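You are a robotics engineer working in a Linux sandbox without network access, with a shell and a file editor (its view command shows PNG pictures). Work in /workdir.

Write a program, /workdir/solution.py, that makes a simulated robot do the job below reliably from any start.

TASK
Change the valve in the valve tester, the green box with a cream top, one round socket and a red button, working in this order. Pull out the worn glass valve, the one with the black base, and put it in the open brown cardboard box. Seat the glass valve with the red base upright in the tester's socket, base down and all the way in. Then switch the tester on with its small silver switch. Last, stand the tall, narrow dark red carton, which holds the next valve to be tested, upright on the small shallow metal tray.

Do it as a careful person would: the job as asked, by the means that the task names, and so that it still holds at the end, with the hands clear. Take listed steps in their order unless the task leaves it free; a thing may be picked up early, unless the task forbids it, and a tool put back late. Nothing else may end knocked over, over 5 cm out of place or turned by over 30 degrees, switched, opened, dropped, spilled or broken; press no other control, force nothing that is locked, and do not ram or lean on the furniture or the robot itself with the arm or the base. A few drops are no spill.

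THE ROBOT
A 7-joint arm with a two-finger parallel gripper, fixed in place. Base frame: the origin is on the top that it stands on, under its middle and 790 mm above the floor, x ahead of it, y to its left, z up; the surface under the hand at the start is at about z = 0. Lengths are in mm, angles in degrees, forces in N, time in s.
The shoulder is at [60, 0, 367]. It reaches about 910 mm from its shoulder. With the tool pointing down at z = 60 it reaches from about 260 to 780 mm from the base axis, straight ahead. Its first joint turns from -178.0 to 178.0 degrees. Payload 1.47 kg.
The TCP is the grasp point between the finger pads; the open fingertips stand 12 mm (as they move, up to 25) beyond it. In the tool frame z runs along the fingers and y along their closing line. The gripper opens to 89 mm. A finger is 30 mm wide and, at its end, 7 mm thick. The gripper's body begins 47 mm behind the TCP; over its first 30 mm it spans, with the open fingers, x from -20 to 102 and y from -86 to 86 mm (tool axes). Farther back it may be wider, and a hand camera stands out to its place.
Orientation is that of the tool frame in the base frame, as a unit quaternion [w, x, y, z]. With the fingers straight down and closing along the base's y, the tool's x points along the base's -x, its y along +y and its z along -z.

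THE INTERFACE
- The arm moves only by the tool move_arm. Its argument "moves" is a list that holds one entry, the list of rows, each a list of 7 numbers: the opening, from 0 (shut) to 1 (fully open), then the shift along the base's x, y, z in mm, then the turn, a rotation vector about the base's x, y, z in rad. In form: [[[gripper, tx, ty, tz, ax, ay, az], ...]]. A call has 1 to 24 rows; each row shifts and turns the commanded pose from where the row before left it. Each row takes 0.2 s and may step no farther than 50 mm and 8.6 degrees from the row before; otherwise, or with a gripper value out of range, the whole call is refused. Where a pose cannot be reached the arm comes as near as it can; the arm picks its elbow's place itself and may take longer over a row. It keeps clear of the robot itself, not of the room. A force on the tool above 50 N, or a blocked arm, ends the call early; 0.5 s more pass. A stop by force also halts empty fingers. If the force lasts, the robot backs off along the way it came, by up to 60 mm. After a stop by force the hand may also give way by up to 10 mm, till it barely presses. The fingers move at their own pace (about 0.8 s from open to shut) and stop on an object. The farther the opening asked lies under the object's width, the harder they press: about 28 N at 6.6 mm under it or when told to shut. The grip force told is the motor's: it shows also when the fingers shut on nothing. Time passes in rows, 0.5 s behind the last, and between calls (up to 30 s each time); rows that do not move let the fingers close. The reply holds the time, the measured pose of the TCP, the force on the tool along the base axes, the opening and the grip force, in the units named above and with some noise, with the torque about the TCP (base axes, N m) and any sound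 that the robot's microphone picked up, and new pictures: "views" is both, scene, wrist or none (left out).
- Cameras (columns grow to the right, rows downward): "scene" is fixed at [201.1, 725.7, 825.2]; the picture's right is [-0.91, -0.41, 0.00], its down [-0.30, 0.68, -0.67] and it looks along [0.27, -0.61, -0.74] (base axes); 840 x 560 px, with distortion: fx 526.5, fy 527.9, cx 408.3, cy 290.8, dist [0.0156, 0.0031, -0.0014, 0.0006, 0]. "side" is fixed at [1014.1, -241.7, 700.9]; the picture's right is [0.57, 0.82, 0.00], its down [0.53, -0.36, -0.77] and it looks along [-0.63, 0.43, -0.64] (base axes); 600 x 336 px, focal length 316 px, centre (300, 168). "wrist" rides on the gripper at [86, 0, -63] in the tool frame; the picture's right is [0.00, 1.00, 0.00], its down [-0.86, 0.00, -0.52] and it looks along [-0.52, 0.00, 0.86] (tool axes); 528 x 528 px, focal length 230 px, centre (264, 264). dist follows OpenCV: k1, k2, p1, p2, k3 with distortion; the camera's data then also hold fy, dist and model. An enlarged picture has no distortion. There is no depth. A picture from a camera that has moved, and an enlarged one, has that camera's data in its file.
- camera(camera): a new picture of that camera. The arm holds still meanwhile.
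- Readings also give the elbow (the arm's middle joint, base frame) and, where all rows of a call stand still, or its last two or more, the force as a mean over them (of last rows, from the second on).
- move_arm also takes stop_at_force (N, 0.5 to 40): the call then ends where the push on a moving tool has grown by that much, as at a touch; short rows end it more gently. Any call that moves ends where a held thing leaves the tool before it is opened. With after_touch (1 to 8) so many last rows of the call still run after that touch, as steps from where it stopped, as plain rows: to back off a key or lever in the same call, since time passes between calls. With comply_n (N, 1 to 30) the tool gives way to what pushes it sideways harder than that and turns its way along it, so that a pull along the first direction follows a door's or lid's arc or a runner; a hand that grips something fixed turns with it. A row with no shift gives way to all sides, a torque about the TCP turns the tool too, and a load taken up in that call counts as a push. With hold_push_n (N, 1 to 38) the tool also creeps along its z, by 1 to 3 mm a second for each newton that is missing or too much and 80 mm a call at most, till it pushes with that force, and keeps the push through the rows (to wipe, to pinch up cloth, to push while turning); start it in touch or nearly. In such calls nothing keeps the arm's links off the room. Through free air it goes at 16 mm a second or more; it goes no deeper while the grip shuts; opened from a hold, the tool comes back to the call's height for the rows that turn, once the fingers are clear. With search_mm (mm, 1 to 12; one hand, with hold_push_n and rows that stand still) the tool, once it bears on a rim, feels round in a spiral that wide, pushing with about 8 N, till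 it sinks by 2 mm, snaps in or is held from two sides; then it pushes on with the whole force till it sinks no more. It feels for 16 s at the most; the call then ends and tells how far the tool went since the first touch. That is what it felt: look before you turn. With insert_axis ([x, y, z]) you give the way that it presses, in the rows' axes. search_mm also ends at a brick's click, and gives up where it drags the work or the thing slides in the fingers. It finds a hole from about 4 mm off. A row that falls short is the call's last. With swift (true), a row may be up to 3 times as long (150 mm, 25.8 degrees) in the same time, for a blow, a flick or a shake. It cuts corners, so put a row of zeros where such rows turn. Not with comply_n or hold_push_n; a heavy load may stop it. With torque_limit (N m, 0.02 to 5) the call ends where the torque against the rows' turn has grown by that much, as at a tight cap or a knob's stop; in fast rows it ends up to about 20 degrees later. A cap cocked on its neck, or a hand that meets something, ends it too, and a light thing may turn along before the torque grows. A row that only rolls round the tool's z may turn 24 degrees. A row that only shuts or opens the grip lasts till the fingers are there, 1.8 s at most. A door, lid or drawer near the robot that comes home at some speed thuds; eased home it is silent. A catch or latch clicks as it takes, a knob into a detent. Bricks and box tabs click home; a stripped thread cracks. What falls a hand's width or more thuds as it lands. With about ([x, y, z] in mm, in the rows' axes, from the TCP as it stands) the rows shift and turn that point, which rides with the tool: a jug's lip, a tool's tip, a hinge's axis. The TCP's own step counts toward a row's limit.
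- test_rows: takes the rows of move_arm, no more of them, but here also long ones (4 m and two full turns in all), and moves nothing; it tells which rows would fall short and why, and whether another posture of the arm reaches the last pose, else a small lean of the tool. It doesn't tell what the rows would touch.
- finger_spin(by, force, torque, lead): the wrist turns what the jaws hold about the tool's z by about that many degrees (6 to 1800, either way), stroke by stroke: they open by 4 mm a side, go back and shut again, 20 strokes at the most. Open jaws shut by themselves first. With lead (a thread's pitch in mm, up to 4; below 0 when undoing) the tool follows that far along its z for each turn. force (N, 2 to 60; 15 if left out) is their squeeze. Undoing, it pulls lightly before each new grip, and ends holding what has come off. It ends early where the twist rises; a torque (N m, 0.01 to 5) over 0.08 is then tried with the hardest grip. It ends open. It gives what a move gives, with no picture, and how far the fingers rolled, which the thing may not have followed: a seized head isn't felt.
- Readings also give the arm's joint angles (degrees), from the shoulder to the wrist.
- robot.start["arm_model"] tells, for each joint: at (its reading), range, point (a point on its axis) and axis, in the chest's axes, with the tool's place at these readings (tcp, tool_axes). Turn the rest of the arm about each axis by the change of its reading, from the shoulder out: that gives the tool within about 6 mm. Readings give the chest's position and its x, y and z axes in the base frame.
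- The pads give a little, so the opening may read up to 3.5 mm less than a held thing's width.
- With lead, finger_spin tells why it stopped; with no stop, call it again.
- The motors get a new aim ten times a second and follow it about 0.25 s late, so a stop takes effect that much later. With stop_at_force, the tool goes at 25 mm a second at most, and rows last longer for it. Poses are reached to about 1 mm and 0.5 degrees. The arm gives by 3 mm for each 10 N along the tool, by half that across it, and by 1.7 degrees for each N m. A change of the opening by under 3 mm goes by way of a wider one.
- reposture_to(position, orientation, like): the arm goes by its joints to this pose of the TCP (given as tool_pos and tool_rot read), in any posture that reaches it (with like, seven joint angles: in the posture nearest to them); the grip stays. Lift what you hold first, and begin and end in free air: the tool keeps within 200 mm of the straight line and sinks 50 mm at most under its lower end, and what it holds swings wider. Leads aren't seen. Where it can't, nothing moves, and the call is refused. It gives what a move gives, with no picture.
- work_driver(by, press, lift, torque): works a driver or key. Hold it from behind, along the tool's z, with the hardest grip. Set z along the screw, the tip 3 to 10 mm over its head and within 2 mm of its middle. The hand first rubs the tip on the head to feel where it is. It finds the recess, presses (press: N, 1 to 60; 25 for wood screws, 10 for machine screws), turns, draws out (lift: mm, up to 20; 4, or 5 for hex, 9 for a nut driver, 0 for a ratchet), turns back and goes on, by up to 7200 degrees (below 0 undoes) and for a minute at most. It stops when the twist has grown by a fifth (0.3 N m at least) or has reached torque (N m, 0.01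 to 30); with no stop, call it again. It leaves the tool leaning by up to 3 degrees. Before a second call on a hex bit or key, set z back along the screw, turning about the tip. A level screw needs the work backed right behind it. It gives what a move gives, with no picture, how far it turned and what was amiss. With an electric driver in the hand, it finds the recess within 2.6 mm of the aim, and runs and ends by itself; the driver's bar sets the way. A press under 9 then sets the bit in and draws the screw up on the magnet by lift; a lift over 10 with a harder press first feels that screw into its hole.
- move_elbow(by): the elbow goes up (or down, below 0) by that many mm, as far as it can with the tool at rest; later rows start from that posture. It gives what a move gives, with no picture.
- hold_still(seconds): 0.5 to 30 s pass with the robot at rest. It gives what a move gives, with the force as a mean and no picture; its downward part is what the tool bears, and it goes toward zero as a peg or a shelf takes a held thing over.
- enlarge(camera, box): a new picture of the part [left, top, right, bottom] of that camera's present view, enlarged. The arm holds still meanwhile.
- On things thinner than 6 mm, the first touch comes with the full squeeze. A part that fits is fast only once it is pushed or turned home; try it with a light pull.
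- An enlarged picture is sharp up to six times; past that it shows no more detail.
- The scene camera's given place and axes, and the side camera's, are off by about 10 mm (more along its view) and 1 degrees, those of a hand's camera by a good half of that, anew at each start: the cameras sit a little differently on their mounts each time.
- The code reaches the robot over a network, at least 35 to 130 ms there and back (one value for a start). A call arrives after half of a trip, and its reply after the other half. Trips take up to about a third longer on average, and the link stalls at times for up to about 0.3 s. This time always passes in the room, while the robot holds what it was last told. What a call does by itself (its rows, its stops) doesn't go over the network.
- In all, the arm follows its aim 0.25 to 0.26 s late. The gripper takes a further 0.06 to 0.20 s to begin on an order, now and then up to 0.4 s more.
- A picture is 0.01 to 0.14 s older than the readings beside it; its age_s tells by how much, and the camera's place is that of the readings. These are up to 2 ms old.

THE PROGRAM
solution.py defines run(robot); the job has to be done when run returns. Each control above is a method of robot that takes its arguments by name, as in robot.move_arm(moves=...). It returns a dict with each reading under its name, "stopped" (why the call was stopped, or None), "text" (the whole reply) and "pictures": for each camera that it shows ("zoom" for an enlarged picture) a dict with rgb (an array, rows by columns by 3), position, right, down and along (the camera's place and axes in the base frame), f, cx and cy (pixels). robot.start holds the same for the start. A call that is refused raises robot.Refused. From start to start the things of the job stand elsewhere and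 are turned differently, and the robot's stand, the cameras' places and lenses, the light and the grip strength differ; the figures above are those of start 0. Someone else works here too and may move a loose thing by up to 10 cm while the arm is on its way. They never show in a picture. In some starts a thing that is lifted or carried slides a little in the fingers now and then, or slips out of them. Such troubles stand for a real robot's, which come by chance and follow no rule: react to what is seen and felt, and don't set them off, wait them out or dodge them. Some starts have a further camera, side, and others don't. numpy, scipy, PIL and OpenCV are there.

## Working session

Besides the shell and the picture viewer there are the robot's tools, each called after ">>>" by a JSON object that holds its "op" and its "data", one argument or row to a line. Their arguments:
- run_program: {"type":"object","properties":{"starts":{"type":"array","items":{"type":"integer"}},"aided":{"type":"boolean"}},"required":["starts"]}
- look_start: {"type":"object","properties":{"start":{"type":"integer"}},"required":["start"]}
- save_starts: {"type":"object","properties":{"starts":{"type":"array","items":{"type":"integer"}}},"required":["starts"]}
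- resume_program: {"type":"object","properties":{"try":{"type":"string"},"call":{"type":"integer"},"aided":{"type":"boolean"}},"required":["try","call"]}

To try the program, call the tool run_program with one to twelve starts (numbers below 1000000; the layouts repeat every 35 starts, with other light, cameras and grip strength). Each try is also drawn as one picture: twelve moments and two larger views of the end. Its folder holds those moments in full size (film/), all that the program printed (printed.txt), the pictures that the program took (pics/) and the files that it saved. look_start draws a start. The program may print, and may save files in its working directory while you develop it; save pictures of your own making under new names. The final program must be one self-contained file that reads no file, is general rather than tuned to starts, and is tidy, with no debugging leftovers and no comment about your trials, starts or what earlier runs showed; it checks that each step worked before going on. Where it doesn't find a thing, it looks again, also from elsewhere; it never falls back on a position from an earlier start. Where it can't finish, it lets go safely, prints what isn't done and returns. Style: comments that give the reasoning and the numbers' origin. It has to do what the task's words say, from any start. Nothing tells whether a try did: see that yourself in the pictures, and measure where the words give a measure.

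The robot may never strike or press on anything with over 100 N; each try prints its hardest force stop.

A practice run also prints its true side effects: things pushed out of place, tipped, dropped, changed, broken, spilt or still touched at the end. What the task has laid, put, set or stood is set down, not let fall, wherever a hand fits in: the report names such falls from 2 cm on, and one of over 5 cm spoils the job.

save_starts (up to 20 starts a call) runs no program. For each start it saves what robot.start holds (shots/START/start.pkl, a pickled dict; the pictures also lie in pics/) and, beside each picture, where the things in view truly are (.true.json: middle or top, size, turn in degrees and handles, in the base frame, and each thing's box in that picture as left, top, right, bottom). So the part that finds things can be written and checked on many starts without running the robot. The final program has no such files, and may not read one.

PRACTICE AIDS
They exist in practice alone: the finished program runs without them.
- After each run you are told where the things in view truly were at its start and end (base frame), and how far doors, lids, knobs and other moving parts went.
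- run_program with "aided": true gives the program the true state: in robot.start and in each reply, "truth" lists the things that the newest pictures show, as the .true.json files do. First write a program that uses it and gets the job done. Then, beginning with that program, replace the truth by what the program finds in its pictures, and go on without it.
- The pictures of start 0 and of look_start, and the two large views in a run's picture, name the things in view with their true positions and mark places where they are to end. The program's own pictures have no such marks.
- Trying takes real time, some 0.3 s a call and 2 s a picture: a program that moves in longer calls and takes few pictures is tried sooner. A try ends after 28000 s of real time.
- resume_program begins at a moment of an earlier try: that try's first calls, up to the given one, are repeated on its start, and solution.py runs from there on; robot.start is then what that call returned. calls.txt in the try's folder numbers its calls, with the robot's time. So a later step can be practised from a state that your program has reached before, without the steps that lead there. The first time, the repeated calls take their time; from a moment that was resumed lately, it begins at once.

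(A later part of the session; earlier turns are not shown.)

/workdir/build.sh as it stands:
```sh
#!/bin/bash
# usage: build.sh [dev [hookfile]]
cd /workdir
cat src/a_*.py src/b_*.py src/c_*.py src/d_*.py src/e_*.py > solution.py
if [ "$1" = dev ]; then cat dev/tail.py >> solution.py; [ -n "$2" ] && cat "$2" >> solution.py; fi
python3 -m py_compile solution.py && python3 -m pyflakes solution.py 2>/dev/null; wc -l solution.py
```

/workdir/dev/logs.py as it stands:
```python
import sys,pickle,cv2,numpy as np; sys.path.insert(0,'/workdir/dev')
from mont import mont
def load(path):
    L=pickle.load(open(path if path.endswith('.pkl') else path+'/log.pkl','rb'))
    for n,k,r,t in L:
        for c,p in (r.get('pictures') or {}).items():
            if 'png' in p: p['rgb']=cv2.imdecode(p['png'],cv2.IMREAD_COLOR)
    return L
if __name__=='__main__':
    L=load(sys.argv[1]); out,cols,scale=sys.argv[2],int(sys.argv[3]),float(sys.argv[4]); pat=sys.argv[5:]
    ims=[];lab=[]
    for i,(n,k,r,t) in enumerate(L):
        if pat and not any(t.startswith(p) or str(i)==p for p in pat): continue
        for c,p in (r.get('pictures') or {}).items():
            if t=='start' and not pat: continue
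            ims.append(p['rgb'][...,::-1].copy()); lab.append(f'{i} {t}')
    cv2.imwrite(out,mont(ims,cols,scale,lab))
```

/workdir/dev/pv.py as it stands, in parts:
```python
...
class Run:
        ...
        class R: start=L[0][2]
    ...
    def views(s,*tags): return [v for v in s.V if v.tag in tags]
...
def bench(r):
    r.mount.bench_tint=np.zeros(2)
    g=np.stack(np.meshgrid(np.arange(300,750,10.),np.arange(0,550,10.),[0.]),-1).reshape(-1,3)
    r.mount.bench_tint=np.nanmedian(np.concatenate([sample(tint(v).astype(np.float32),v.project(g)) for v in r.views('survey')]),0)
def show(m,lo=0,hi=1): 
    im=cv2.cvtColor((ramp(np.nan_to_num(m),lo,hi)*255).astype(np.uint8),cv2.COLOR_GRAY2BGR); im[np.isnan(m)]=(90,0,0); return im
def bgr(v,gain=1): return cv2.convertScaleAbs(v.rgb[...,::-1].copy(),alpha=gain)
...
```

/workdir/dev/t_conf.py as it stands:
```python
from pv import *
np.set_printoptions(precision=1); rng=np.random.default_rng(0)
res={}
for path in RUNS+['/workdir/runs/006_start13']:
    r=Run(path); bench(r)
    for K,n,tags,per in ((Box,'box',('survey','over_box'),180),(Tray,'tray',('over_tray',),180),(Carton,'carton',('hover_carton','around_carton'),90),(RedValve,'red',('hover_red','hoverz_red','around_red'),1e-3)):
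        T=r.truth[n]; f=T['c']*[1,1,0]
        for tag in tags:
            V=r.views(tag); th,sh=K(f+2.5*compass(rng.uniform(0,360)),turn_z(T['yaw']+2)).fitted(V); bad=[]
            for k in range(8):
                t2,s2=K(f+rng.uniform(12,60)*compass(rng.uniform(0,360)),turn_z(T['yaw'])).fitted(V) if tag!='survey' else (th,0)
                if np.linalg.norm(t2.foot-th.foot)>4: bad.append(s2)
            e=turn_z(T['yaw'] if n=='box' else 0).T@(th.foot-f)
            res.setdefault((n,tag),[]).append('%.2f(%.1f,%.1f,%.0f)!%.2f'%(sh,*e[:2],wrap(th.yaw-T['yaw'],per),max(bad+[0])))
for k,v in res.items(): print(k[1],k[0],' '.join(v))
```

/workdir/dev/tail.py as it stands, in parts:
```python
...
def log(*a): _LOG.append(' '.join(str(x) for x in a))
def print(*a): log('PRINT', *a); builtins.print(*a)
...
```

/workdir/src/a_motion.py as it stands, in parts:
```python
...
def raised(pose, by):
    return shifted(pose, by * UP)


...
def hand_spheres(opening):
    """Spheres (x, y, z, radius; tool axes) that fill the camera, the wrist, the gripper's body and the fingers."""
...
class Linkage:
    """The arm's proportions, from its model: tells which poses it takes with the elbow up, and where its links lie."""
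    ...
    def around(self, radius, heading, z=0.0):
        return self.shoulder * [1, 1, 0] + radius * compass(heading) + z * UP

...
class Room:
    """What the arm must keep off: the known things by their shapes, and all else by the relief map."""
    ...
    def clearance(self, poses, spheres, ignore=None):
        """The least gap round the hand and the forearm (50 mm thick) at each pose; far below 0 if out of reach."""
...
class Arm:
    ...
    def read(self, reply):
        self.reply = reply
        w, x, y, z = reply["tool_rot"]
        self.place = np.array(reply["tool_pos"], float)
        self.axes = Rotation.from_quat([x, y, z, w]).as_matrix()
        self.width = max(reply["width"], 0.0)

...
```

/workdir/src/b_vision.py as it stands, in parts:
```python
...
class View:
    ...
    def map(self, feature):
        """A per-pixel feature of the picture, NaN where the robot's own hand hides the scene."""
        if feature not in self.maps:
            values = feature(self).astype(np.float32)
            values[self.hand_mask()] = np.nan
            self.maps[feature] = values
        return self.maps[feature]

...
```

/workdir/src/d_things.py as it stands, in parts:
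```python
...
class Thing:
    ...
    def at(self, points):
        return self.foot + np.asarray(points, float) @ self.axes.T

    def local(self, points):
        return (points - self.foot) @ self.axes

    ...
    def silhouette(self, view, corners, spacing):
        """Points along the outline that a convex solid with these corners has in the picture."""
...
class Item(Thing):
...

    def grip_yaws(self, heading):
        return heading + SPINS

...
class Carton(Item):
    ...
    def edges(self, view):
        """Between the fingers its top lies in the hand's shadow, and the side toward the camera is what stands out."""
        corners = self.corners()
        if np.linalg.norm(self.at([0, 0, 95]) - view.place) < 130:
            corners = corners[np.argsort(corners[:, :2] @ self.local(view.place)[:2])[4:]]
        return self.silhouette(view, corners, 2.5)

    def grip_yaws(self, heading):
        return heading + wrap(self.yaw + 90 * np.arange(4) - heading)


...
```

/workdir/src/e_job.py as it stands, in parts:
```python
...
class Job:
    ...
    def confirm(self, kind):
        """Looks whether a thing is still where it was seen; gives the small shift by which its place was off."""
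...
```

```bash
cd /workdir; python3 - <<'E'
s=open('src/d_things.py').read()
a=s.index('''        """Between the fingers its top'''); b=s.index('    def grip_yaws(self, heading):\n        return heading + wrap')
s=s[:a]+'''        """Between the fingers its top lies in the hand's shadow, so the side toward the camera stands out as well."""
        corners = self.corners()
        points, along = self.silhouette(view, corners, 2.5)
        if np.linalg.norm(self.at([0, 0, 95]) - view.place) < 130:
            side = self.silhouette(view, corners[np.argsort(corners[:, :2] @ self.local(view.place)[:2])[4:]], 2.5)
            upper = side[0][:, 2] > 94
            points, along = np.concatenate([points, side[0][upper]]), np.concatenate([along, side[1][upper]])
        return points, along

'''+s[b:]
open('src/d_things.py','w').write(s)
E
cd dev; python3 t_hand2.py | cut -d'|' -f2-; python3 t_conf.py | grep carton
cat > t_hand4.py <<'E'
from pv import *
ims=[]
for path,tag in (('007_start7','lifted_carton'),('007_start7','over_tray'),('007_start9','lifted_carton'),('007_start9','over_tray'),('007_start4','over_tray'),('006_start13','over_tray')):
    r=Run('/workdir/runs/'+path); bench(r); v=r.views(tag)[0]
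    ims.append(np.concatenate([bgr(v,1.6)[210:500,164:364],show(v.map(blush),-.2,1.5)[210:500,164:364]],0))
cv2.imwrite('/workdir/tmp/m1.png',np.concatenate(ims,1))
E
python3 t_hand4.py
```

```text
 lifted_c 0.89 0.88 best 0.89 e[-0.4 -0.7  0.4] t0/0 d0(true 1) | over_tra 0.89 0.88 best 0.85 e[-0.5 -1.1 -1.1] t0/0 d2(true 1)
 lifted_c 0.68 0.73 best 0.75 e[ 0.3 -1.6  0.6] t2/0 d3(true 0) | over_tra 0.83 0.86 best 0.86 e[-0.6 -0.  -0.3] t0/0 d1(true 0)
 lifted_c 0.45 0.44 best 0.89 e[-0.3 -0.8 -0.9] t10/10 d20(true 12) | over_tra 0.43 0.44 best 0.83 e[-0.6 -1.7 -1.1] t10/10 d21(true 13)
 lifted_c 0.94 0.94 best 0.92 e[0.2 0.2 0.3] t0/0 d0(true 1) | over_tra 0.58 0.58 best 0.88 e[-1.  -1.2 -1.3] t3/4 d11(true 8)
 lifted_c 0.78 0.80 best 0.82 e[-0.3  0.3  0.3] t0/0 d0(true 1) | over_tra 0.80 0.80 best 0.82 e[-0.5 -0.7  0.2] t0/0 d1(true 1)
 lifted_c 0.66 0.69 best 0.73 e[ 1.4 -0.8  1.9] t0/0 d2(true 1) | over_tra 0.70 0.75 best 0.71 e[ 0.2 -0.3 -0.1] t0/0 d1(true 1)
 lifted_c 0.49 0.73 best 0.75 e[-0.2 -0.3 -0.1] t0/0 d1(true 0) | over_tra 0.46 0.49 best 0.86 e[-0.2 -0.9  0. ] t0/0 d1(true 1)
hover_carton carton 0.98(0.2,-0.5,0)!0.05 0.96(-0.7,-0.1,1)!0.22 0.97(0.3,-0.1,0)!0.06 0.77(-0.1,-0.7,0)!0.16 0.97(-0.4,-0.4,0)!0.07 0.94(0.4,-0.5,0)!0.12 0.76(-0.5,-0.6,1)!0.22
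around_carton carton 0.97(0.0,-1.1,0)!0.28 0.86(-0.6,-0.1,0)!0.24 0.93(-0.0,-0.9,1)!0.07 0.77(-0.3,0.4,0)!0.36 0.92(-0.6,-0.1,0)!0.37 0.83(0.1,-0.8,0)!0.06 0.92(-0.6,-0.6,1)!0.38
```

```bash
cd /workdir; ./build.sh dev
```

```text
1383 solution.py
```

>>> {"op": "run_program", "data": {
  "starts": [2,6,8,10,12,14],
  "aided": true
}}

```text
start 2: the program ran to its end; ended at 224 s after 121 calls; force stops 0; side effects: none; picture: runs/009_start2/film.png
truly, at the start (base frame, mm): power valve middle [697.0, -88.0, 105.0], turned -45.0 degrees; mailing carton middle [354.0, 416.0, 50.0], turned -124.0 degrees; power valve middle [586.0, 408.0, 41.0], turned -70.0 degrees; valve tester socket top [697.0, -88.0, 63.0], turned -135.0 degrees; valve tester power switch middle [717.0, 32.0, 72.0], turned to -0.0 degrees (shut 0.0, open 50.0); boxed power valve middle [541.0, 48.0, 48.0], turned 36.0 degrees; parts tray middle [635.0, 94.0, 7.0], turned -152.0 degrees; metronome pendulum catch middle [410.0, 113.0, 202.0], turned to -0.0 degrees (shut 0.0, open 70.0); metronome pendulum middle [405.0, 118.0, 131.0], turned to 0.0 degrees (shut -28.0, open 28.0); metronome middle [436.0, 88.0, 105.0], turned -135.0 degrees; radio microphone pack middle [562.0, 308.0, 28.0], turned -135.0 degrees; radio microphone pack middle [615.0, 255.0, 28.0], turned -135.0 degrees; radio microphone pack middle [612.0, 357.0, 28.0], turned -135.0 degrees; radio microphone pack middle [665.0, 304.0, 28.0], turned -135.0 degrees; metronome winding key middle [389.0, 35.0, 40.0], turned to -0.0 degrees (shut 0.0, open 360.0); battery meter test button middle [689.0, 194.0, 29.0], slid to -0.0 (shut 0.0, open 2.0)
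truly, at the end (base frame, mm): power valve middle [354.0, 411.0, 47.0], turned 6.0 degrees; mailing carton middle [354.0, 416.0, 50.0], turned -124.0 degrees; power valve middle [698.0, -88.0, 105.0], turned 154.0 degrees; valve tester socket top [697.0, -88.0, 63.0], turned -135.0 degrees; valve tester power switch middle [725.0, 25.0, 72.0], turned to 49.8 degrees (shut 0.0, open 50.0); boxed power valve middle [634.0, 92.0, 50.0], turned 119.0 degrees; parts tray middle [635.0, 94.0, 7.0], turned -152.0 degrees; valve tester test button middle [679.0, 0.0, 63.0], slid to -0.0 (shut 0.0, open 2.0); battery meter test button middle [689.0, 194.0, 29.0], slid to -0.0 (shut 0.0, open 2.0); battery meter middle [728.0, 191.0, 22.0], turned -135.0 degrees; valve tester middle [700.0, -49.0, 39.0], turned -135.0 degrees; radio microphone pack middle [615.0, 255.0, 28.0], turned -135.0 degrees; metronome pendulum catch middle [410.0, 113.0, 202.0], turned to -0.0 degrees (shut 0.0, open 70.0); metronome middle [436.0, 88.0, 105.0], turned -135.0 degrees; metronome pendulum middle [405.0, 118.0, 131.0], turned to 0.0 degrees (shut -28.0, open 28.0); radio microphone pack middle [665.0, 304.0, 28.0], turned -135.0 degrees
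truly, parts that move: valve tester power switch turns from 0 (shut) to 50 (open) degrees: -0 at the start, -0 to 50 on the way, 49.8 at the end; metronome pendulum catch turns from 0 (shut) to 70 (open) degrees: -0 at the start, -0 to -0 on the way, -0 at the end; metronome pendulum turns from -28 (shut) to 28 (open) degrees: 0 at the start, 0 to 0 on the way, 0 at the end; metronome winding key turns from 0 (shut) to 360 (open) degrees: -0 at the start, -0 to -0 on the way, -0 at the end; battery meter test button slides from 0 (shut) to 2 (open) mm: -0 at the start, -0 to -0 on the way, -0 at the end; soldering station power switch turns from 0 (shut) to 50 (open) degrees: -0 at the start, -0 to -0 on the way, -0 at the end; soldering station heat knob turns from 0 (shut) to 270 (open) degrees: 0 at the start, 0 to 0 on the way, 0 at the end; valve tester test button slides from 0 (shut) to 2 (open) mm: -0 at the start, -0 to -0 on the way, -0 at the end
All steps are done.

start 6: the program ran to its end; ended at 230 s after 119 calls; force stops 0; side effects: none; picture: runs/009_start6/film.png
truly, at the start (base frame, mm): power valve middle [732.0, -53.0, 105.0], turned -45.0 degrees; mailing carton middle [536.0, 537.0, 50.0], turned -38.0 degrees; power valve middle [333.0, 217.0, 41.0], turned -48.0 degrees; valve tester socket top [732.0, -53.0, 63.0], turned -135.0 degrees; valve tester power switch middle [753.0, 68.0, 72.0], turned to -0.0 degrees (shut 0.0, open 50.0); boxed power valve middle [487.0, 315.0, 48.0], turned -19.0 degrees; parts tray middle [609.0, 91.0, 7.0], turned -141.0 degrees; metronome pendulum catch middle [446.0, 148.0, 202.0], turned to -0.0 degrees (shut 0.0, open 70.0); metronome pendulum middle [440.0, 154.0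, 131.0], turned to 0.0 degrees (shut -28.0, open 28.0); metronome middle [471.0, 123.0, 105.0], turned -135.0 degrees; metronome winding key middle [424.0, 71.0, 40.0], turned to -0.0 degrees (shut 0.0, open 360.0); radio microphone pack middle [597.0, 343.0, 28.0], turned -135.0 degrees; soldering iron middle [412.0, 13.0, 43.0], turned -135.0 degrees; radio microphone pack middle [650.0, 290.0, 28.0], turned -135.0 degrees; radio microphone pack middle [647.0, 393.0, 28.0], turned -135.0 degrees; radio microphone pack middle [700.0, 340.0, 28.0], turned -135.0 degrees
truly, at the end (base frame, mm): power valve middle [541.0, 537.0, 47.0], turned 41.0 degrees; mailing carton middle [536.0, 537.0, 50.0], turned -38.0 degrees; power valve middle [732.0, -52.0, 105.0], turned -88.0 degrees; valve tester socket top [732.0, -53.0, 63.0], turned -135.0 degrees; valve tester power switch middle [760.0, 60.0, 72.0], turned to 50.0 degrees (shut 0.0, open 50.0); boxed power valve middle [610.0, 90.0, 50.0], turned -51.0 degrees; parts tray middle [610.0, 91.0, 7.0], turned -141.0 degrees; valve tester test button middle [714.0, 36.0, 63.0], slid to -0.0 (shut 0.0, open 2.0); metronome pendulum catch middle [446.0, 148.0, 202.0], turned to -0.0 degrees (shut 0.0, open 70.0); metronome middle [471.0, 123.0, 105.0], turned -135.0 degrees; metronome pendulum middle [440.0, 154.0, 131.0], turned to 0.0 degrees (shut -28.0, open 28.0); valve tester middle [735.0, -14.0, 39.0], turned -135.0 degrees; metronome winding key middle [424.0, 71.0, 40.0], turned to -0.0 degrees (shut 0.0, open 360.0); battery meter test button middle [724.0, 229.0, 29.0], slid to -0.0 (shut 0.0, open 2.0); soldering iron cord middle [581.0, -77.0, 11.0]; soldering iron middle [412.0, 13.0, 43.0], turned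 -135.0 degrees
truly, parts that move: valve tester power switch turns from 0 (shut) to 50 (open) degrees: -0 at the start, -0 to 50 on the way, 50 at the end; metronome pendulum catch turns from 0 (shut) to 70 (open) degrees: -0 at the start, -0 to -0 on the way, -0 at the end; metronome pendulum turns from -28 (shut) to 28 (open) degrees: 0 at the start, 0 to 0 on the way, 0 at the end; metronome winding key turns from 0 (shut) to 360 (open) degrees: -0 at the start, -0 to -0 on the way, -0 at the end; soldering station power switch turns from 0 (shut) to 50 (open) degrees: -0 at the start, -0 to -0 on the way, -0 at the end; soldering station heat knob turns from 0 (shut) to 270 (open) degrees: 0 at the start, 0 to 0 on the way, 0 at the end; valve tester test button slides from 0 (shut) to 2 (open) mm: -0 at the start, -0 to -0 on the way, -0 at the end; battery meter test button slides from 0 (shut) to 2 (open) mm: -0 at the start, -0 to -0 on the way, -0 at the end
All steps are done.

start 8: the program ran to its end; ended at 224 s after 123 calls; force stops 0; side effects: none; picture: runs/009_start8/film.png
truly, at the start (base frame, mm): power valve middle [697.0, -88.0, 105.0], turned -45.0 degrees; mailing carton middle [359.0, 411.0, 50.0], turned -43.0 degrees; power valve middle [432.0, 237.0, 41.0], turned 122.0 degrees; valve tester socket top [697.0, -88.0, 63.0], turned -135.0 degrees; valve tester power switch middle [717.0, 32.0, 72.0], turned to -0.0 degrees (shut 0.0, open 50.0); boxed power valve middle [569.0, 148.0, 48.0], turned 88.0 degrees; parts tray middle [646.0, 92.0, 7.0], turned 45.0 degrees; metronome pendulum catch middle [410.0, 113.0, 202.0], turned to -0.0 degrees (shut 0.0, open 70.0); metronome pendulum middle [405.0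, 118.0, 131.0], turned to 0.0 degrees (shut -28.0, open 28.0); metronome middle [436.0, 88.0, 105.0], turned -135.0 degrees; metronome winding key middle [389.0, 35.0, 40.0], turned to -0.0 degrees (shut 0.0, open 360.0); radio microphone pack middle [562.0, 308.0, 28.0], turned -135.0 degrees; radio microphone pack middle [615.0, 255.0, 28.0], turned -135.0 degrees; radio microphone pack middle [612.0, 357.0, 28.0], turned -135.0 degrees; soldering iron middle [377.0, -23.0, 43.0], turned -135.0 degrees
truly, at the end (base frame, mm): power valve middle [365.0, 414.0, 47.0], turned 45.0 degrees; mailing carton middle [359.0, 411.0, 50.0], turned -43.0 degrees; power valve middle [698.0, -88.0, 105.0], turned 117.0 degrees; valve tester socket top [697.0, -88.0, 63.0], turned -135.0 degrees; valve tester power switch middle [725.0, 25.0, 72.0], turned to 50.0 degrees (shut 0.0, open 50.0); boxed power valve middle [646.0, 92.0, 50.0], turned 49.0 degrees; parts tray middle [646.0, 92.0, 7.0], turned 45.0 degrees; valve tester test button middle [679.0, 0.0, 63.0], slid to -0.0 (shut 0.0, open 2.0); battery meter test button middle [689.0, 194.0, 29.0], slid to -0.0 (shut 0.0, open 2.0); battery meter middle [728.0, 191.0, 22.0], turned -135.0 degrees; valve tester middle [700.0, -49.0, 39.0], turned -135.0 degrees; radio microphone pack middle [615.0, 255.0, 28.0], turned -135.0 degrees; metronome pendulum catch middle [410.0, 113.0, 202.0], turned to -0.0 degrees (shut 0.0, open 70.0); metronome middle [436.0, 88.0, 105.0], turned -135.0 degrees; metronome pendulum middle [405.0, 118.0, 131.0], turned to 0.0 degrees (shut -28.0, open 28.0); radio microphone pack middle [665.0, 304.0, 28.0], turned -135.0 degrees
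truly, parts that move: valve tester power switch turns from 0 (shut) to 50 (open) degrees: -0 at the start, -0 to 50 on the way, 50 at the end; metronome pendulum catch turns from 0 (shut) to 70 (open) degrees: -0 at the start, -0 to -0 on the way, -0 at the end; metronome pendulum turns from -28 (shut) to 28 (open) degrees: 0 at the start, 0 to 0 on the way, 0 at the end; metronome winding key turns from 0 (shut) to 360 (open) degrees: -0 at the start, -0 to -0 on the way, -0 at the end; soldering station power switch turns from 0 (shut) to 50 (open) degrees: -0 at the start, -0 to -0 on the way, -0 at the end; soldering station heat knob turns from 0 (shut) to 270 (open) degrees: 0 at the start, 0 to 0 on the way, 0 at the end; valve tester test button slides from 0 (shut) to 2 (open) mm: -0 at the start, -0 to -0 on the way, -0 at the end; battery meter test button slides from 0 (shut) to 2 (open) mm: -0 at the start, -0 to -0 on the way, -0 at the end
All steps are done.

start 10: the program ran to its end; ended at 229 s after 121 calls; force stops 0; side effects: none; picture: runs/009_start10/film.png
truly, at the start (base frame, mm): power valve middle [732.0, -53.0, 105.0], turned -45.0 degrees; mailing carton middle [359.0, 431.0, 50.0], turned -33.0 degrees; power valve middle [455.0, 268.0, 41.0], turned 163.0 degrees; valve tester socket top [732.0, -53.0, 63.0], turned -135.0 degrees; valve tester power switch middle [753.0, 68.0, 72.0], turned to -0.0 degrees (shut 0.0, open 50.0); boxed power valve middle [646.0, 75.0, 48.0], turned 114.0 degrees; parts tray middle [691.0, 161.0, 7.0], turned -42.0 degrees; fume extractor fan wheel middle [431.0, -347.0, 115.0], turned to 0.0 degrees (shut 0.0, open 360.0); soldering station heat knob middle [527.0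, -209.0, 62.0], turned to 0.0 degrees (shut 0.0, open 270.0); fume extractor middle [431.0, -346.0, 101.0], turned -135.0 degrees; jack plug with its wire hooked on middle [235.0, -128.0, 88.0], turned -135.0 degrees; soldering station power switch middle [577.0, -155.0, 64.0], turned to -0.0 degrees (shut 0.0, open 50.0); spring vice sprung jaw middle [218.0, -135.0, 77.0], slid to 0.5 (shut 0.0, open 16.0); solder wire dispenser middle [371.0, -102.0, 31.0], turned -135.0 degrees; fume extractor power switch middle [423.0, -275.0, 17.0], turned to -0.0 degrees (shut 0.0, open 50.0); soldering station middle [566.0, -212.0, 48.0], turned -135.0 degrees
truly, at the end (base frame, mm): power valve middle [364.0, 430.0, 47.0], turned 64.0 degrees; mailing carton middle [359.0, 431.0, 50.0], turned -33.0 degrees; power valve middle [732.0, -52.0, 105.0], turned -166.0 degrees; valve tester socket top [732.0, -53.0, 63.0], turned -135.0 degrees; valve tester power switch middle [760.0, 60.0, 72.0], turned to 49.5 degrees (shut 0.0, open 50.0); boxed power valve middle [690.0, 160.0, 50.0], turned 44.0 degrees; parts tray middle [691.0, 161.0, 7.0], turned -42.0 degrees; battery meter test button middle [724.0, 229.0, 29.0], slid to -0.0 (shut 0.0, open 2.0); valve tester test button middle [714.0, 35.0, 63.0], slid to -0.0 (shut 0.0, open 2.0); battery meter middle [764.0, 226.0, 22.0], turned -135.0 degrees; radio microphone pack middle [651.0, 290.0, 28.0], turned -135.0 degrees; valve tester middle [735.0, -14.0, 39.0], turned -135.0 degrees; radio microphone pack middle [700.0, 339.0, 28.0], turned -135.0 degrees; metronome pendulum catch middle [446.0, 148.0, 202.0], turned to -0.0 degrees (shut 0.0, open 70.0); metronome middle [471.0, 123.0, 105.0], turned -135.0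 degrees; metronome pendulum middle [441.0, 153.0, 131.0], turned to 0.0 degrees (shut -28.0, open 28.0)
truly, parts that move: valve tester power switch turns from 0 (shut) to 50 (open) degrees: -0 at the start, -0 to 50 on the way, 49.5 at the end; fume extractor fan wheel turns from 0 (shut) to 360 (open) degrees: 0 at the start, 0 to 0 on the way, 0 at the end; soldering station heat knob turns from 0 (shut) to 270 (open) degrees: 0 at the start, 0 to 0 on the way, 0 at the end; soldering station power switch turns from 0 (shut) to 50 (open) degrees: -0 at the start, -0 to -0 on the way, -0 at the end; spring vice sprung jaw slides from 0 (shut) to 16 (open) mm: 0.5 at the start, 0.5 to 0.5 on the way, 0.5 at the end; fume extractor power switch turns from 0 (shut) to 50 (open) degrees: -0 at the start, -0 to -0 on the way, -0 at the end; metronome pendulum catch turns from 0 (shut) to 70 (open) degrees: -0 at the start, -0 to -0 on the way, -0 at the end; metronome pendulum turns from -28 (shut) to 28 (open) degrees: 0 at the start, 0 to 0 on the way, 0 at the end
All steps are done.

start 12: the program ran to its end; ended at 230 s after 119 calls; force stops 0; side effects: none; picture: runs/009_start12/film.png
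truly, at the start (base frame, mm): power valve middle [732.0, -53.0, 105.0], turned -45.0 degrees; mailing carton middle [395.0, 467.0, 50.0], turned 51.0 degrees; power valve middle [365.0, 207.0, 41.0], turned 146.0 degrees; valve tester socket top [732.0, -53.0, 63.0], turned -135.0 degrees; valve tester power switch middle [753.0, 68.0, 72.0], turned to -0.0 degrees (shut 0.0, open 50.0); boxed power valve middle [551.0, 200.0, 48.0], turned 162.0 degrees; parts tray middle [631.0, 146.0, 7.0], turned 36.0 degrees; metronome pendulum catch middle [446.0, 148.0, 202.0], turned to -0.0 degrees (shut 0.0, open 70.0); metronome pendulum middle [440.0, 154.0, 131.0], turned to 0.0 degrees (shut -28.0, open 28.0); metronome middle [471.0, 123.0, 105.0], turned -135.0 degrees; radio microphone pack middle [597.0, 343.0, 28.0], turned -135.0 degrees
truly, at the end (base frame, mm): power valve middle [388.0, 460.0, 47.0], turned 95.0 degrees; mailing carton middle [395.0, 467.0, 50.0], turned 51.0 degrees; power valve middle [733.0, -53.0, 105.0], turned 73.0 degrees; valve tester socket top [732.0, -53.0, 63.0], turned -135.0 degrees; valve tester power switch middle [760.0, 60.0, 72.0], turned to 50.0 degrees (shut 0.0, open 50.0); boxed power valve middle [630.0, 146.0, 50.0], turned 124.0 degrees; parts tray middle [631.0, 146.0, 7.0], turned 36.0 degrees; valve tester test button middle [714.0, 36.0, 63.0], slid to -0.0 (shut 0.0, open 2.0); metronome pendulum catch middle [446.0, 148.0, 202.0], turned to -0.0 degrees (shut 0.0, open 70.0); metronome pendulum middle [440.0, 154.0, 131.0], turned to 0.0 degrees (shut -28.0, open 28.0); battery meter test button middle [724.0, 229.0, 29.0], slid to -0.0 (shut 0.0, open 2.0); metronome middle [471.0, 123.0, 105.0], turned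 -135.0 degrees; radio microphone pack middle [650.0, 290.0, 28.0], turned -135.0 degrees; battery meter middle [764.0, 227.0, 22.0], turned -135.0 degrees; valve tester middle [735.0, -14.0, 39.0], turned -135.0 degrees; radio microphone pack middle [597.0, 343.0, 28.0], turned -135.0 degrees
truly, parts that move: valve tester power switch turns from 0 (shut) to 50 (open) degrees: -0 at the start, -0 to 50 on the way, 50 at the end; metronome pendulum catch turns from 0 (shut) to 70 (open) degrees: -0 at the start, -0 to -0 on the way, -0 at the end; metronome pendulum turns from -28 (shut) to 28 (open) degrees: 0 at the start, 0 to 0 on the way, 0 at the end; metronome winding key turns from 0 (shut) to 360 (open) degrees: -0 at the start, -0 to -0 on the way, -0 at the end; soldering station power switch turns from 0 (shut) to 50 (open) degrees: -0 at the start, -0 to -0 on the way, -0 at the end; soldering station heat knob turns from 0 (shut) to 270 (open) degrees: 0 at the start, 0 to 0 on the way, 0 at the end; valve tester test button slides from 0 (shut) to 2 (open) mm: -0 at the start, -0 to -0 on the way, -0 at the end; battery meter test button slides from 0 (shut) to 2 (open) mm: -0 at the start, -0 to -0 on the way, -0 at the end
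All steps are done.

start 14: the program ran to its end; ended at 229 s after 118 calls; force stops 0; side effects: none; picture: runs/009_start14/film.png
truly, at the start (base frame, mm): power valve middle [732.0, -53.0, 105.0], turned -45.0 degrees; mailing carton middle [503.0, 521.0, 50.0], turned -122.0 degrees; power valve middle [532.0, 38.0, 41.0], turned 120.0 degrees; valve tester socket top [732.0, -53.0, 63.0], turned -135.0 degrees; valve tester power switch middle [753.0, 68.0, 72.0], turned to -0.0 degrees (shut 0.0, open 50.0); boxed power valve middle [435.0, 299.0, 48.0], turned 48.0 degrees; parts tray middle [667.0, 161.0, 7.0], turned -152.0 degrees; metronome pendulum catch middle [446.0, 148.0, 202.0], turned to -0.0 degrees (shut 0.0, open 70.0); metronome pendulum middle [440.0, 154.0, 131.0], turned to 0.0 degrees (shut -28.0, open 28.0); metronome middle [471.0, 123.0, 105.0], turned -135.0 degrees; metronome winding key middle [424.0, 71.0, 40.0], turned to -0.0 degrees (shut 0.0, open 360.0); radio microphone pack middle [597.0, 343.0, 28.0], turned -135.0 degrees; radio microphone pack middle [650.0, 290.0, 28.0], turned -135.0 degrees; radio microphone pack middle [647.0, 393.0, 28.0], turned -135.0 degrees; soldering iron middle [412.0, 13.0, 43.0], turned -135.0 degrees; radio microphone pack middle [700.0, 340.0, 28.0], turned -135.0 degrees
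truly, at the end (base frame, mm): power valve middle [503.0, 517.0, 47.0], turned 9.0 degrees; mailing carton middle [503.0, 521.0, 50.0], turned -122.0 degrees; power valve middle [734.0, -53.0, 105.0], turned 132.0 degrees; valve tester socket top [732.0, -53.0, 63.0], turned -135.0 degrees; valve tester power switch middle [760.0, 60.0, 72.0], turned to 50.0 degrees (shut 0.0, open 50.0); boxed power valve middle [668.0, 162.0, 50.0], turned 25.0 degrees; parts tray middle [667.0, 161.0, 7.0], turned -152.0 degrees; battery meter test button middle [724.0, 229.0, 29.0], slid to -0.0 (shut 0.0, open 2.0); valve tester test button middle [714.0, 36.0, 63.0], slid to -0.0 (shut 0.0, open 2.0); radio microphone pack middle [650.0, 290.0, 28.0], turned -135.0 degrees; battery meter middle [764.0, 227.0, 22.0], turned -135.0 degrees; metronome pendulum catch middle [446.0, 148.0, 202.0], turned to -0.0 degrees (shut 0.0, open 70.0); metronome pendulum middle [440.0, 154.0, 131.0], turned to 0.0 degrees (shut -28.0, open 28.0); metronome middle [471.0, 123.0, 105.0], turned -135.0 degrees; radio microphone pack middle [700.0, 340.0, 28.0], turned -135.0 degrees; valve tester middle [735.0, -14.0, 39.0], turned -135.0 degrees
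truly, parts that move: valve tester power switch turns from 0 (shut) to 50 (open) degrees: -0 at the start, -0 to 50 on the way, 50 at the end; metronome pendulum catch turns from 0 (shut) to 70 (open) degrees: -0 at the start, -0 to -0 on the way, -0 at the end; metronome pendulum turns from -28 (shut) to 28 (open) degrees: 0 at the start, 0 to 0 on the way, 0 at the end; metronome winding key turns from 0 (shut) to 360 (open) degrees: -0 at the start, -0 to -0 on the way, -0 at the end; soldering station power switch turns from 0 (shut) to 50 (open) degrees: -0 at the start, -0 to -0 on the way, -0 at the end; soldering station heat knob turns from 0 (shut) to 270 (open) degrees: 0 at the start, 0 to 0 on the way, 0 at the end; valve tester test button slides from 0 (shut) to 2 (open) mm: -0 at the start, -0 to -0 on the way, -0 at the end; battery meter test button slides from 0 (shut) to 2 (open) mm: -0 at the start, -0 to -0 on the way, -0 at the end
All steps are done.
```

```bash
cd /workdir; cat > dev/digest.py <<'E'
import sys,re,glob
for d in sys.argv[1:]:
    T=open(d+'/trace.txt').read().split('\n'); o=[]; last=None
    for i,l in enumerate(T):
        m=re.match(r'\s+fit ([\d.]+) (\w+)\[.*?\](?:.*err\[(.*?)\])?',l)
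        if m: last=(m.group(1),m.group(2),m.group(3))
        m=re.search(r'recognise\((\w+).*-> (None|.*)',l)
        if m:
            e=re.search(r'err\[(.*?)\]',l); o.append('R:%s %s'%(m.group(1)[:4],'NONE' if m.group(2).startswith('None') else ' '.join(e.group(1).split()[:2]) if e else last and last[0]))
        if 'confirm(' in l and last: o.append('c%s %s%s'%(last[1][:3],last[0],'!' if '-> !' in l else ''))
        m=re.search(r'plan_take.*-> \(([\w.]+),',l)
        if m: o.append('plan '+m.group(1))
        m=re.search(r'grip first ([\d.]+) best ([\d.]+) .* t(\d+)',l)
        if m: o.append('grip %s t%s'%(m.group(2),m.group(3)))
        m=re.search(r'lower.*-> (\w+) \[(.*)\] gap (\S+)',l)
        if m: o.append('low %s dz%s g%s'%(m.group(1)[0],m.group(2).split()[-1],m.group(3)))
        if 'display' in l or 'SOUND' in l or 'PRINT' in l or 'Error' in l or l.startswith('real'): o.append(l.strip()[:110])
        if 'STOP' in l and 'changed by as much' not in l: o.append(l.strip()[:110])
    print(d.split('/')[-1],'|',' | '.join(o))
E
python3 dev/digest.py runs/009_*
```

```text
009_start10 | R:Box 0.1 2.7 | R:Tray -1.3 -0.2 | R:Cart 0.8 -0.6 | R:RedV -1. -0.1 | R:Worn 0. -0.1 | plan 3.67 | cTes 0.88 | cBox 0.73 | low T dz-0. g23 | plan 6.84 | cRed 0.92 | cRed 0.98 | cTes 0.91 | grip 0.96 t0 | low T dz-0.1 g15 | cRed 0.82 | cTes 0.86 | display 1.37 | plan 10.01 | cCar 0.87 | cCar 0.96 | cTra 0.92 | grip 0.75 t0 | low T dz0.2 g28 | cCar 0.68 | PRINT All steps are done. | real 644 clock 228
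009_start12 | R:Box -3.7 -0.5 | R:Tray -1.2 0.2 | R:Cart -0.1 0.3 | R:RedV -1.5 -1.9 | R:Worn 0.2 0.1 | plan 4.42 | cTes 0.93 | cBox 0.93 | low T dz-0. g21 | plan 5.10 | cRed 0.95 | cRed 0.98 | cTes 0.97 | grip 0.73 t0 | low T dz-0.8 g12 | cRed 0.85 | cTes 0.97 | display 0.96 | plan 2.98 | cCar 0.97 | cCar 0.97 | cTra 0.92 | grip 0.80 t0 | low T dz0. g32 | cCar 0.61 | PRINT All steps are done. | real 635 clock 230
009_start14 | R:Box 3. 0.1 | R:Tray -0.6 1.1 | R:Cart 0.2 -0.1 | R:RedV 0.3 -2.2 | R:Worn 0.1 0.4 | plan 4.42 | cTes 0.68 | cBox 0.85 | low T dz-0. g23 | plan 7.14 | cRed 0.98 | cRed 0.98 | cTes 0.84 | grip 0.96 t0 | low T dz0.2 g15 | cRed 0.70 | cTes 0.74 | display 1.20 | plan 0.97 | cCar 0.94 | cCar 0.90 | cTra 0.94 | grip 0.74 t1 | low T dz0.3 g30 | cCar 0.56 | PRINT All steps are done. | real 560 clock 229
009_start2 | R:Box 2.5 0.2 | R:Tray -1.2 0.1 | R:Cart 0.4 -0.9 | R:RedV 0.8 1.6 | R:Worn -0.6 -0.3 | plan 4.57 | cTes 0.93 | cBox 0.92 | low T dz-4.4 g20 | plan 6.44 | cRed 0.94 | cRed 0.98 | cTes 0.60 | grip 0.98 t1 | low T dz-0.1 g14 | cRed 0.69 | cTes 0.78 | display 1.15 | plan 2.19 | cCar 0.97 | cCar 0.91 | cTra 0.94 | grip 0.94 t5 | low T dz0. g26 | cCar 0.71 | PRINT All steps are done. | real 563 clock 224
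009_start6 | R:Box -0.3 2.6 | R:Tray -0.3 0. | R:Cart 0. -0.2 | R:RedV -1.1 -1. | R:Worn -0.1 0. | plan 3.42 | cTes 0.95 | cBox 0.69 | low T dz0.6 g24 | plan 4.85 | cRed 0.91 | cRed 0.94 | cTes 0.96 | grip 0.95 t1 | low T dz-0.9 g15 | cRed 0.79 | cTes 0.97 | display 1.46 | plan 1.67 | cCar 0.95 | cCar 0.92 | cTra 0.93 | grip 0.87 t1 | low T dz0.1 g31 | cCar 0.56 | PRINT All steps are done. | real 641 clock 230
009_start8 | R:Box 0.3 3.1 | R:Tray -0.4 0.4 | R:Cart 0.4 -0.4 | R:RedV -1.3 -1. | R:Worn -0.4 -0.2 | plan 3.58 | cTes 0.60 | cBox 0.70 | low T dz-5.4 g25 | plan 6.69 | cRed 0.91 | cRed 0.98 | cTes 0.61 | grip 0.86 t0 | low T dz-1.9 g15 | cRed 0.73 | cTes 0.63 | display 0.91 | plan 2.32 | cCar 0.72 | cCar 0.95 | cTra 0.94 | grip 0.89 t1 | low T dz-0. g30 | cCar 0.57 | PRINT All steps are done. | real 627 clock 224
```

```bash
cd /workdir/dev; cat > inhand.py <<'E'
from pv import *
for path in sys.argv[1:]:
    L=load(path); print(path)
    for i,(n,k,r,t) in enumerate(L):
        if 'tool_pos' in r: p=np.array(r['tool_pos']); w,x,y,z=r['tool_rot']; R=Rotation.from_quat([x,y,z,w]).as_matrix(); wd=r['width']
        if r.get('pictures') and r.get('truth'):
            c=[u for u in r['truth'] if 'power valve' in u['name'] and np.linalg.norm(np.array(u['centre'])-p)<60]
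            for u in c: print('  ',i,t,u['name'][:5],R.T@(np.array(u['centre'])-p),'dz %.1f'%(u['centre'][2]-p[2]),'tilt',u['tilt'],'w',wd)
        if r.get('stopped'): print('  ',i,t,'STOP',p,r['force'],wd)
E
python3 inhand.py ../runs/009_start2 ../runs/009_start8; grep -n "take(Worn\|lower" ../runs/009_start{2,8}/trace.txt | cut -c1-170
```

```text
../runs/009_start2
   44 confirm_Box power [-1.3 -0.1  8.1] dz -8.2 tilt 0 w 27.7
   47 lower STOP [353.8 411.3  54.7] [1.3, 1.4, 0.7] 27.7
   61 confirm_RedValve power [-2.1  0.  10.9] dz -11.1 tilt 0 w 53.5
   67 confirm_Tester power [-1.7  0.1 11.2] dz -11.3 tilt 0 w 28.2
   69 check_grip power [-1.7  0.2 11.3] dz -11.4 tilt 0 w 28.2
   75 lower STOP [698.6 -87.8 115.9] [-0.7, 0.9, 1.0] 28.2
   102 confirm_Carton boxed [-4.  -0.9 17.7] dz -18.1 tilt 0 w 63.8
   111 confirm_Tray boxed [-6.4 -0.4 32.4] dz -33.0 tilt 5 w 37.8
   112 check_grip boxed [-6.4 -0.4 32.4] dz -33.0 tilt 5 w 37.8
   115 lower STOP [637.7  94.1  82.9] [0.0, 0.3, 0.8] 37.8
../runs/009_start8
   46 confirm_Box power [0.1 0.5 6.8] dz -6.7 tilt 4 w 27.4
   49 lower STOP [362.7 410.8  54.2] [-0.3, 0.0, 0.8] 27.4
   61 confirm_RedValve power [-0.4  0.6 12.6] dz -12.5 tilt 0 w 53.4
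   69 confirm_Tester power [-1.7 -0.4 10.5] dz -10.6 tilt 0 w 28.1
   71 check_grip power [-1.7 -0.4 10.4] dz -10.5 tilt 0 w 28.1
   75 lower STOP [698.4 -87.  114.7] [0.7, -0.6, 0.2] 28.1
   89 switch_on STOP [713.3  30.1  96.9] [-1.8, 0.7, 1.0] 0.0
   101 confirm_Carton boxed [-3.8 -1.2 18. ] dz -18.4 tilt 0 w 64.2
   110 confirm_Tray boxed [-4.8  0.1 19.5] dz -20.0 tilt 0 w 37.9
   111 check_grip boxed [-4.8  0.1 19.5] dz -20.0 tilt 0 w 37.9
   117 lower STOP [647.   91.4  69. ] [-0.5, 0.4, 0.8] 37.9
../runs/009_start2/trace.txt:14:[33-32 t62 c0.6] plan_take(WornValve[696.4 -88.3  64. ] y0 t0, Box[356.5 416.2   0. ] y56 t0) -> (4.57, [696.4 -88.3 117.  -37.9  10. ]) 
../runs/009_start2/trace.txt:17:[33-42 t105 c0.1] take(WornValve, [696.4 -88.3 117.  -37.9  10. ]) -> None 
../runs/009_start2/trace.txt:21:[46-48 t119 c0.0] lower([354.  410.8  59.1  14.4  10.3], Box[357.  415.8   0. ] y56 t0) -> True [-0.2  0.5 -4.4] gap 20
../runs/009_start2/trace.txt:34:[71-76 t158 c0.0] lower([697.5 -87.5 116.  -37.8   9.9], Tester[701.1 -48.8   0. ] y-135 t0) -> True [ 0.3  0.3 -0.1] gap 14
../runs/009_start2/trace.txt:53:[114-116 t218 c0.0] lower([637.8  94.9  82.9  29.2   5. ], Tray[634.9  93.    0. ] y28 t0) -> True [-0.1 -0.8  0. ] gap 26
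../runs/009_start8/trace.txt:14:[33-32 t63 c0.4] plan_take(WornValve[696.6 -88.2  64. ] y0 t0, Box[359.3 414.1   0. ] y137 t0) -> (3.58, [696.6 -88.2 117.  -37.9  10. ]) 
../runs/009_start8/trace.txt:17:[33-44 t108 c0.2] take(WornValve, [696.6 -88.2 117.  -37.9  10. ]) -> None 
../runs/009_start8/trace.txt:21:[48-50 t122 c0.0] lower([363.2 410.1  59.6  53.5  10.2], Box[359.3 414.1   0. ] y137 t0) -> True [-0.6  0.6 -5.4] gap 25
../runs/009_start8/trace.txt:34:[73-76 t158 c0.0] lower([697.4 -88.  116.6 -37.8  10.1], Tester[700.9 -49.1   0. ] y-135 t0) -> True [ 0.9  1.  -1.9] gap 15
../runs/009_start8/trace.txt:54:[113-118 t218 c0.0] lower([647.1  91.8  69.  -41.   10. ], Tray[646.3  92.4   0. ] y45 t0) -> True [ 0.  -0.5 -0. ] gap 30
```

```bash
cd /workdir/dev; cat > calls.py <<'E'
from pv import *
L=load(sys.argv[1])
for i in range(int(sys.argv[2]),int(sys.argv[3])+1):
    n,k,r,t=L[i]; m=np.array(k['moves'][0]) if 'moves' in k else None
    print(i,t,n,'' if m is None else '%d rows g%.2f d%s'%(len(m),m[0,0],m[:,1:4].sum(0)),r.get('tool_pos'),r.get('force'),r.get('width'),r.get('grasp_force'),r.get('clock'),r.get('joint angles') if len(sys.argv)>4 else '',(r.get('stopped') or '')[:40])
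E
python3 calls.py ../runs/009_start8 33 46; python3 calls.py ../runs/009_start2 35 43;  python3 calls.py ../runs/009_start8 84 92
```

```text
33 take_WornValve move_arm 3 rows g1.00 d[ 33.8 -79.9 -13. ] [698.0, -86.7, 189.2] [-0.1, 0.0, 0.7] 88.6 0.1 94.0  
34 confirm_Tester move_arm 2 rows g1.00 d[0. 0. 0.] [698.2, -88.4, 189.9] [-1.1, 0.4, -0.2] 88.6 0.1 95.0  
35 take_WornValve move_arm 1 rows g0.61 d[0. 0. 0.] [698.2, -88.4, 189.8] [-0.7, -0.2, 1.0] 53.9 0.1 96.5  
36 take_WornValve move_arm 1 rows g0.61 d[-0.6 -0.8  0. ] [697.0, -88.9, 188.4] [0.8, 0.1, -0.4] 53.9 0.0 97.2  
37 take_WornValve move_arm 2 rows g0.61 d[-1.  -0.1 -1.4] [696.4, -89.1, 186.8] [0.8, 0.5, 0.8] 53.9 0.1 98.2  
38 take_WornValve move_arm 7 rows g0.61 d[  0.   0. -70.] [696.0, -89.7, 115.0] [0.8, -0.2, -0.2] 53.9 0.0 101.5  
39 take_WornValve move_arm 2 rows g0.61 d[0.  0.7 2. ] [696.5, -89.4, 117.5] [-0.8, -0.3, -0.4] 53.9 0.0 102.7  
40 take_WornValve move_arm 2 rows g0.61 d[-0.5  0.4 -0.5] [695.6, -88.6, 117.6] [0.4, -0.2, -0.8] 53.9 0.1 103.7  
41 take_WornValve move_arm 2 rows g0.61 d[ 0.4 -0.4 -0.6] [695.8, -88.8, 117.5] [0.6, -0.5, -0.4] 53.9 0.0 104.7  
42 take_WornValve move_arm 1 rows g0.00 d[0. 0. 0.] [695.7, -89.0, 117.6] [-0.6, -0.5, 0.6] 27.9 24.5 105.8  
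43 take_WornValve move_arm 2 rows g0.00 d[0. 0. 0.] [695.7, -89.0, 117.6] [1.3, 0.9, 2.0] 27.9 24.8 106.8  
44 take_WornValve move_arm 6 rows g0.00 d[ 0.  0. 70.] [695.2, -87.3, 187.7] [-0.5, 0.8, -0.8] 27.4 25.0 108.5  
45 put_Box move_arm 18 rows g0.00 d[-332.8  499.1  -12.4] [363.9, 409.3, 173.6] [0.2, 0.5, -0.8] 27.4 24.8 112.9  
46 confirm_Box move_arm 2 rows g0.00 d[0. 0. 0.] [363.8, 409.2, 173.7] [0.1, -0.7, -0.5] 27.4 24.7 113.9  
35 take_WornValve move_arm 1 rows g0.61 d[0. 0. 0.] [695.5, -89.6, 188.7] [-0.6, -0.2, -0.4] 54.0 0.0 95.2  
36 take_WornValve move_arm 1 rows g0.61 d[ 0.3 -0.3  0. ] [695.2, -89.4, 187.6] [0.2, 0.2, 0.5] 54.0 0.1 95.9  
37 take_WornValve move_arm 2 rows g0.61 d[ 1.5  0.8 -0.6] [697.5, -88.0, 186.5] [0.1, 0.0, -0.3] 54.0 0.1 96.9  
38 take_WornValve move_arm 2 rows g0.61 d[-0.8 -0.6  0.5] [697.0, -88.7, 186.4] [0.1, 0.8, 0.1] 54.0 0.1 97.9  
39 take_WornValve move_arm 7 rows g0.61 d[  0.   0. -70.] [696.7, -88.2, 117.0] [0.0, 0.2, -0.4] 54.0 0.1 101.2  
40 take_WornValve move_arm 1 rows g0.00 d[0. 0. 0.] [696.7, -88.2, 117.1] [0.1, -0.7, -0.5] 28.0 27.0 102.4  
41 take_WornValve move_arm 2 rows g0.00 d[0. 0. 0.] [696.7, -88.2, 117.1] [0.2, 0.1, 0.3] 28.0 26.8 103.3  
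42 take_WornValve move_arm 6 rows g0.00 d[ 0.  0. 70.] [696.2, -88.5, 186.4] [0.0, -0.1, 0.6] 28.0 27.2 105.1  
43 put_Box move_arm 19 rows g0.00 d[-343.3  499.9  -12.9] [354.5, 410.4, 174.3] [-0.3, -0.6, -0.8] 27.7 26.9 109.7  
84 switch_on move_arm 8 rows g0.00 d[ -0.9   0.4 -70. ] [692.8, 46.5, 98.0] [-0.6, -0.4, 0.6] 0.0 19.6 170.7  
85 switch_on move_arm 2 rows g0.00 d[ 1.4  0.7 -0.9] [694.7, 48.1, 97.0] [-0.1, 0.1, 0.1] 0.0 19.5 171.6  
86 switch_on move_arm 2 rows g0.00 d[-0.5 -0.9  0.1] [693.3, 45.7, 96.3] [-0.1, -0.4, 0.7] 0.0 18.9 172.6  
87 switch_on move_arm 2 rows g0.00 d[0.9 1.5 0.8] [694.7, 47.7, 96.6] [0.2, 0.6, 0.4] 0.0 19.0 173.5  
88 switch_on move_arm 6 rows g0.00 d[ 16.2 -16.3   0. ] [709.7, 31.6, 96.6] [-0.9, 0.7, -0.3] 0.0 19.5 175.3  
89 switch_on move_arm 10 rows g0.00 d[ 4.2 -4.3  0. ] [713.3, 30.1, 96.9] [-1.8, 0.7, 1.0] 0.0 18.8 177.5  stopped in row 8: the force on the tool 
90 switch_on move_arm 7 rows g0.00 d[-19.1  17.1  70.2] [694.0, 46.3, 166.8] [-0.7, -0.1, -0.2] 0.0 19.3 179.4  
91 switch_on move_arm 1 rows g1.00 d[0. 0. 0.] [694.3, 46.6, 167.0] [-0.3, -0.2, 0.3] 88.8 0.2 181.2  
92 look_from move_arm 7 rows g1.00 d[-111.9  -99.1   32.9] [580.9, -50.6, 200.2] [0.8, -0.2, -0.6] 88.8 0.1 183.2  
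```

```bash
cd /workdir/dev; cat > moved.py <<'E'
import sys,pickle,numpy as np
for path in sys.argv[1:]:
    L=pickle.load(open(path+'/log.pkl','rb')); seen={}; out=[]
    for i,(n,k,r,t) in enumerate(L):
        if 'tool_pos' in r: p=np.array(r['tool_pos'])
        if not r.get('pictures'): continue
        for u in r.get('truth',[]):
            c=u.get('centre',u.get('top'))
            if c is None: continue
            c=np.array(c); S=seen.setdefault(u['name'],[]); cap={'power valve':2,'radio microphone pack':4}.get(u['name'],1)
            if S and min(np.linalg.norm(s-c) for s in S)<6: continue
            if len(S)>=cap and np.linalg.norm(c-p)>95: out.append('%s@%d(%s)%s'%(u['name'],i,t,c))
            S.append(c)
    print(path.split('/')[-1],out)
E
python3 moved.py ../runs/00[5-9]_* | cut -c1-330
```

```text
Traceback (most recent call last):
  File "/workdir/dev/moved.py", line 4, in <module>
    for i,(n,k,r,t) in enumerate(L):
          ^^^^^^^^^
ValueError: not enough values to unpack (expected 4, got 2)
```

```bash
cd /workdir/dev; python3 moved.py ../runs/00[6-9]_* | cut -c1-330
```

```text
006_start13 []
006_start3 []
007_start1 []
007_start11 ['valve tester power switch@90(switched)[760.  60.  72.]']
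007_start4 ['valve tester power switch@92(switched)[725.  25.  72.]', 'boxed power valve@116(after_carton)[658. 130.  50.]']
007_start5 []
007_start7 []
007_start9 ['valve tester power switch@87(switched)[796.  95.  72.]']
008_start3 ['power valve@55(look_from)[595. 638.  47.]', 'valve tester power switch@103(look_from)[760.  60.  72.]', 'boxed power valve@148(confirm_Carton)[644. 148.  50.]']
009_start10 ['power valve@55(confirm_RedValve)[364. 430.  47.]', 'valve tester power switch@94(look_from)[760.  60.  72.]', 'boxed power valve@119(confirm_Carton)[690. 160.  50.]']
009_start12 ['power valve@57(confirm_RedValve)[388. 460.  47.]', 'valve tester power switch@93(look_from)[760.  60.  72.]', 'boxed power valve@117(confirm_Carton)[630. 146.  50.]']
009_start14 ['power valve@54(confirm_RedValve)[503. 517.  47.]', 'valve tester power switch@93(look_from)[760.  60.  72.]', 'boxed power valve@116(confirm_Carton)[668. 162.  50.]']
009_start2 ['power valve@53(confirm_RedValve)[354. 411.  47.]', 'valve tester power switch@93(look_from)[725.  25.  72.]', 'boxed power valve@119(confirm_Carton)[634.  92.  50.]']
009_start6 ['power valve@56(confirm_RedValve)[541. 537.  47.]', 'valve tester power switch@93(look_from)[760.  60.  72.]', 'boxed power valve@117(confirm_Carton)[610.  90.  50.]']
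009_start8 ['power valve@55(confirm_RedValve)[365. 414.  47.]', 'valve tester power switch@93(look_from)[725.  25.  72.]', 'boxed power valve@121(confirm_Carton)[646.  92.  50.]']
```

```bash
cd /workdir/dev; python3 - <<'E'
from pv import *
L=load('../runs/009_start8'); st=L[0][2]; print(st['arm_model']['range']); lk=Linkage(st); room=Room(lk)
R=range(300,851,50); print('r       ',*['%4d'%r for r in R])
for pitch,z in ((-35,28),(-25,28),(-30,50),(45,28),(55,28),(65,28),(55,50),(65,50)):
    print('p%3d z%2d'%(pitch,z),end=' ')
    for r in R:
        P=np.array([[*lk.around(r,20,z),20+s,pitch] for s in range(0,181,30)]); ok=np.minimum(room.clearance(P,hand_spheres(54)),room.clearance(raised(P,70),hand_spheres(54)))>1.5
        print(''.join('#' if o else '.' for o in ok),end=' ')
    print()
E
```

```text
[[-175.0, 175.0], [-116.0, 118.0], [-175.0, 175.0], [-3.0, 181.0], [-175.0, 175.0], [-95.0, 178.0], [-175.0, 175.0]]
r         300  350  400  450  500  550  600  650  700  750  800  850
p-35 z28 ###.... ###.... ###.... ###.... ####... ####... ..##... ...#... ....... ....#.. .....#. ....... 
p-25 z28 ###.... ###.... ###.... ####... ####... ####... #####.. ..####. ...###. ....##. ....... ....... 
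p-30 z50 ###.... ###.... ###.... ####... ####... ####... ..##... ...##.. ....#.. ....##. .....#. ....... 
p 45 z28 ....... ....... ....... ....... ....#.. ....#.. ...#... ...#... ....... ....... #...... ....... 
p 55 z28 ....... ....... ....... ....... ....#.. ....#.. ....... ....... ....... ....... ....... ....... 
p 65 z28 ....... ....... ....... ....... ....#.. ....... ....... ....... ....... ....... ....... ....... 
p 55 z50 ....... ....... ....... ....... ....#.. ....#.. ....... ....... ....... ....... ....... ....... 
p 65 z50 ....... ....... ....... ....... ....#.. ....... ....... ....... ....... ....... ....... ....... 
```

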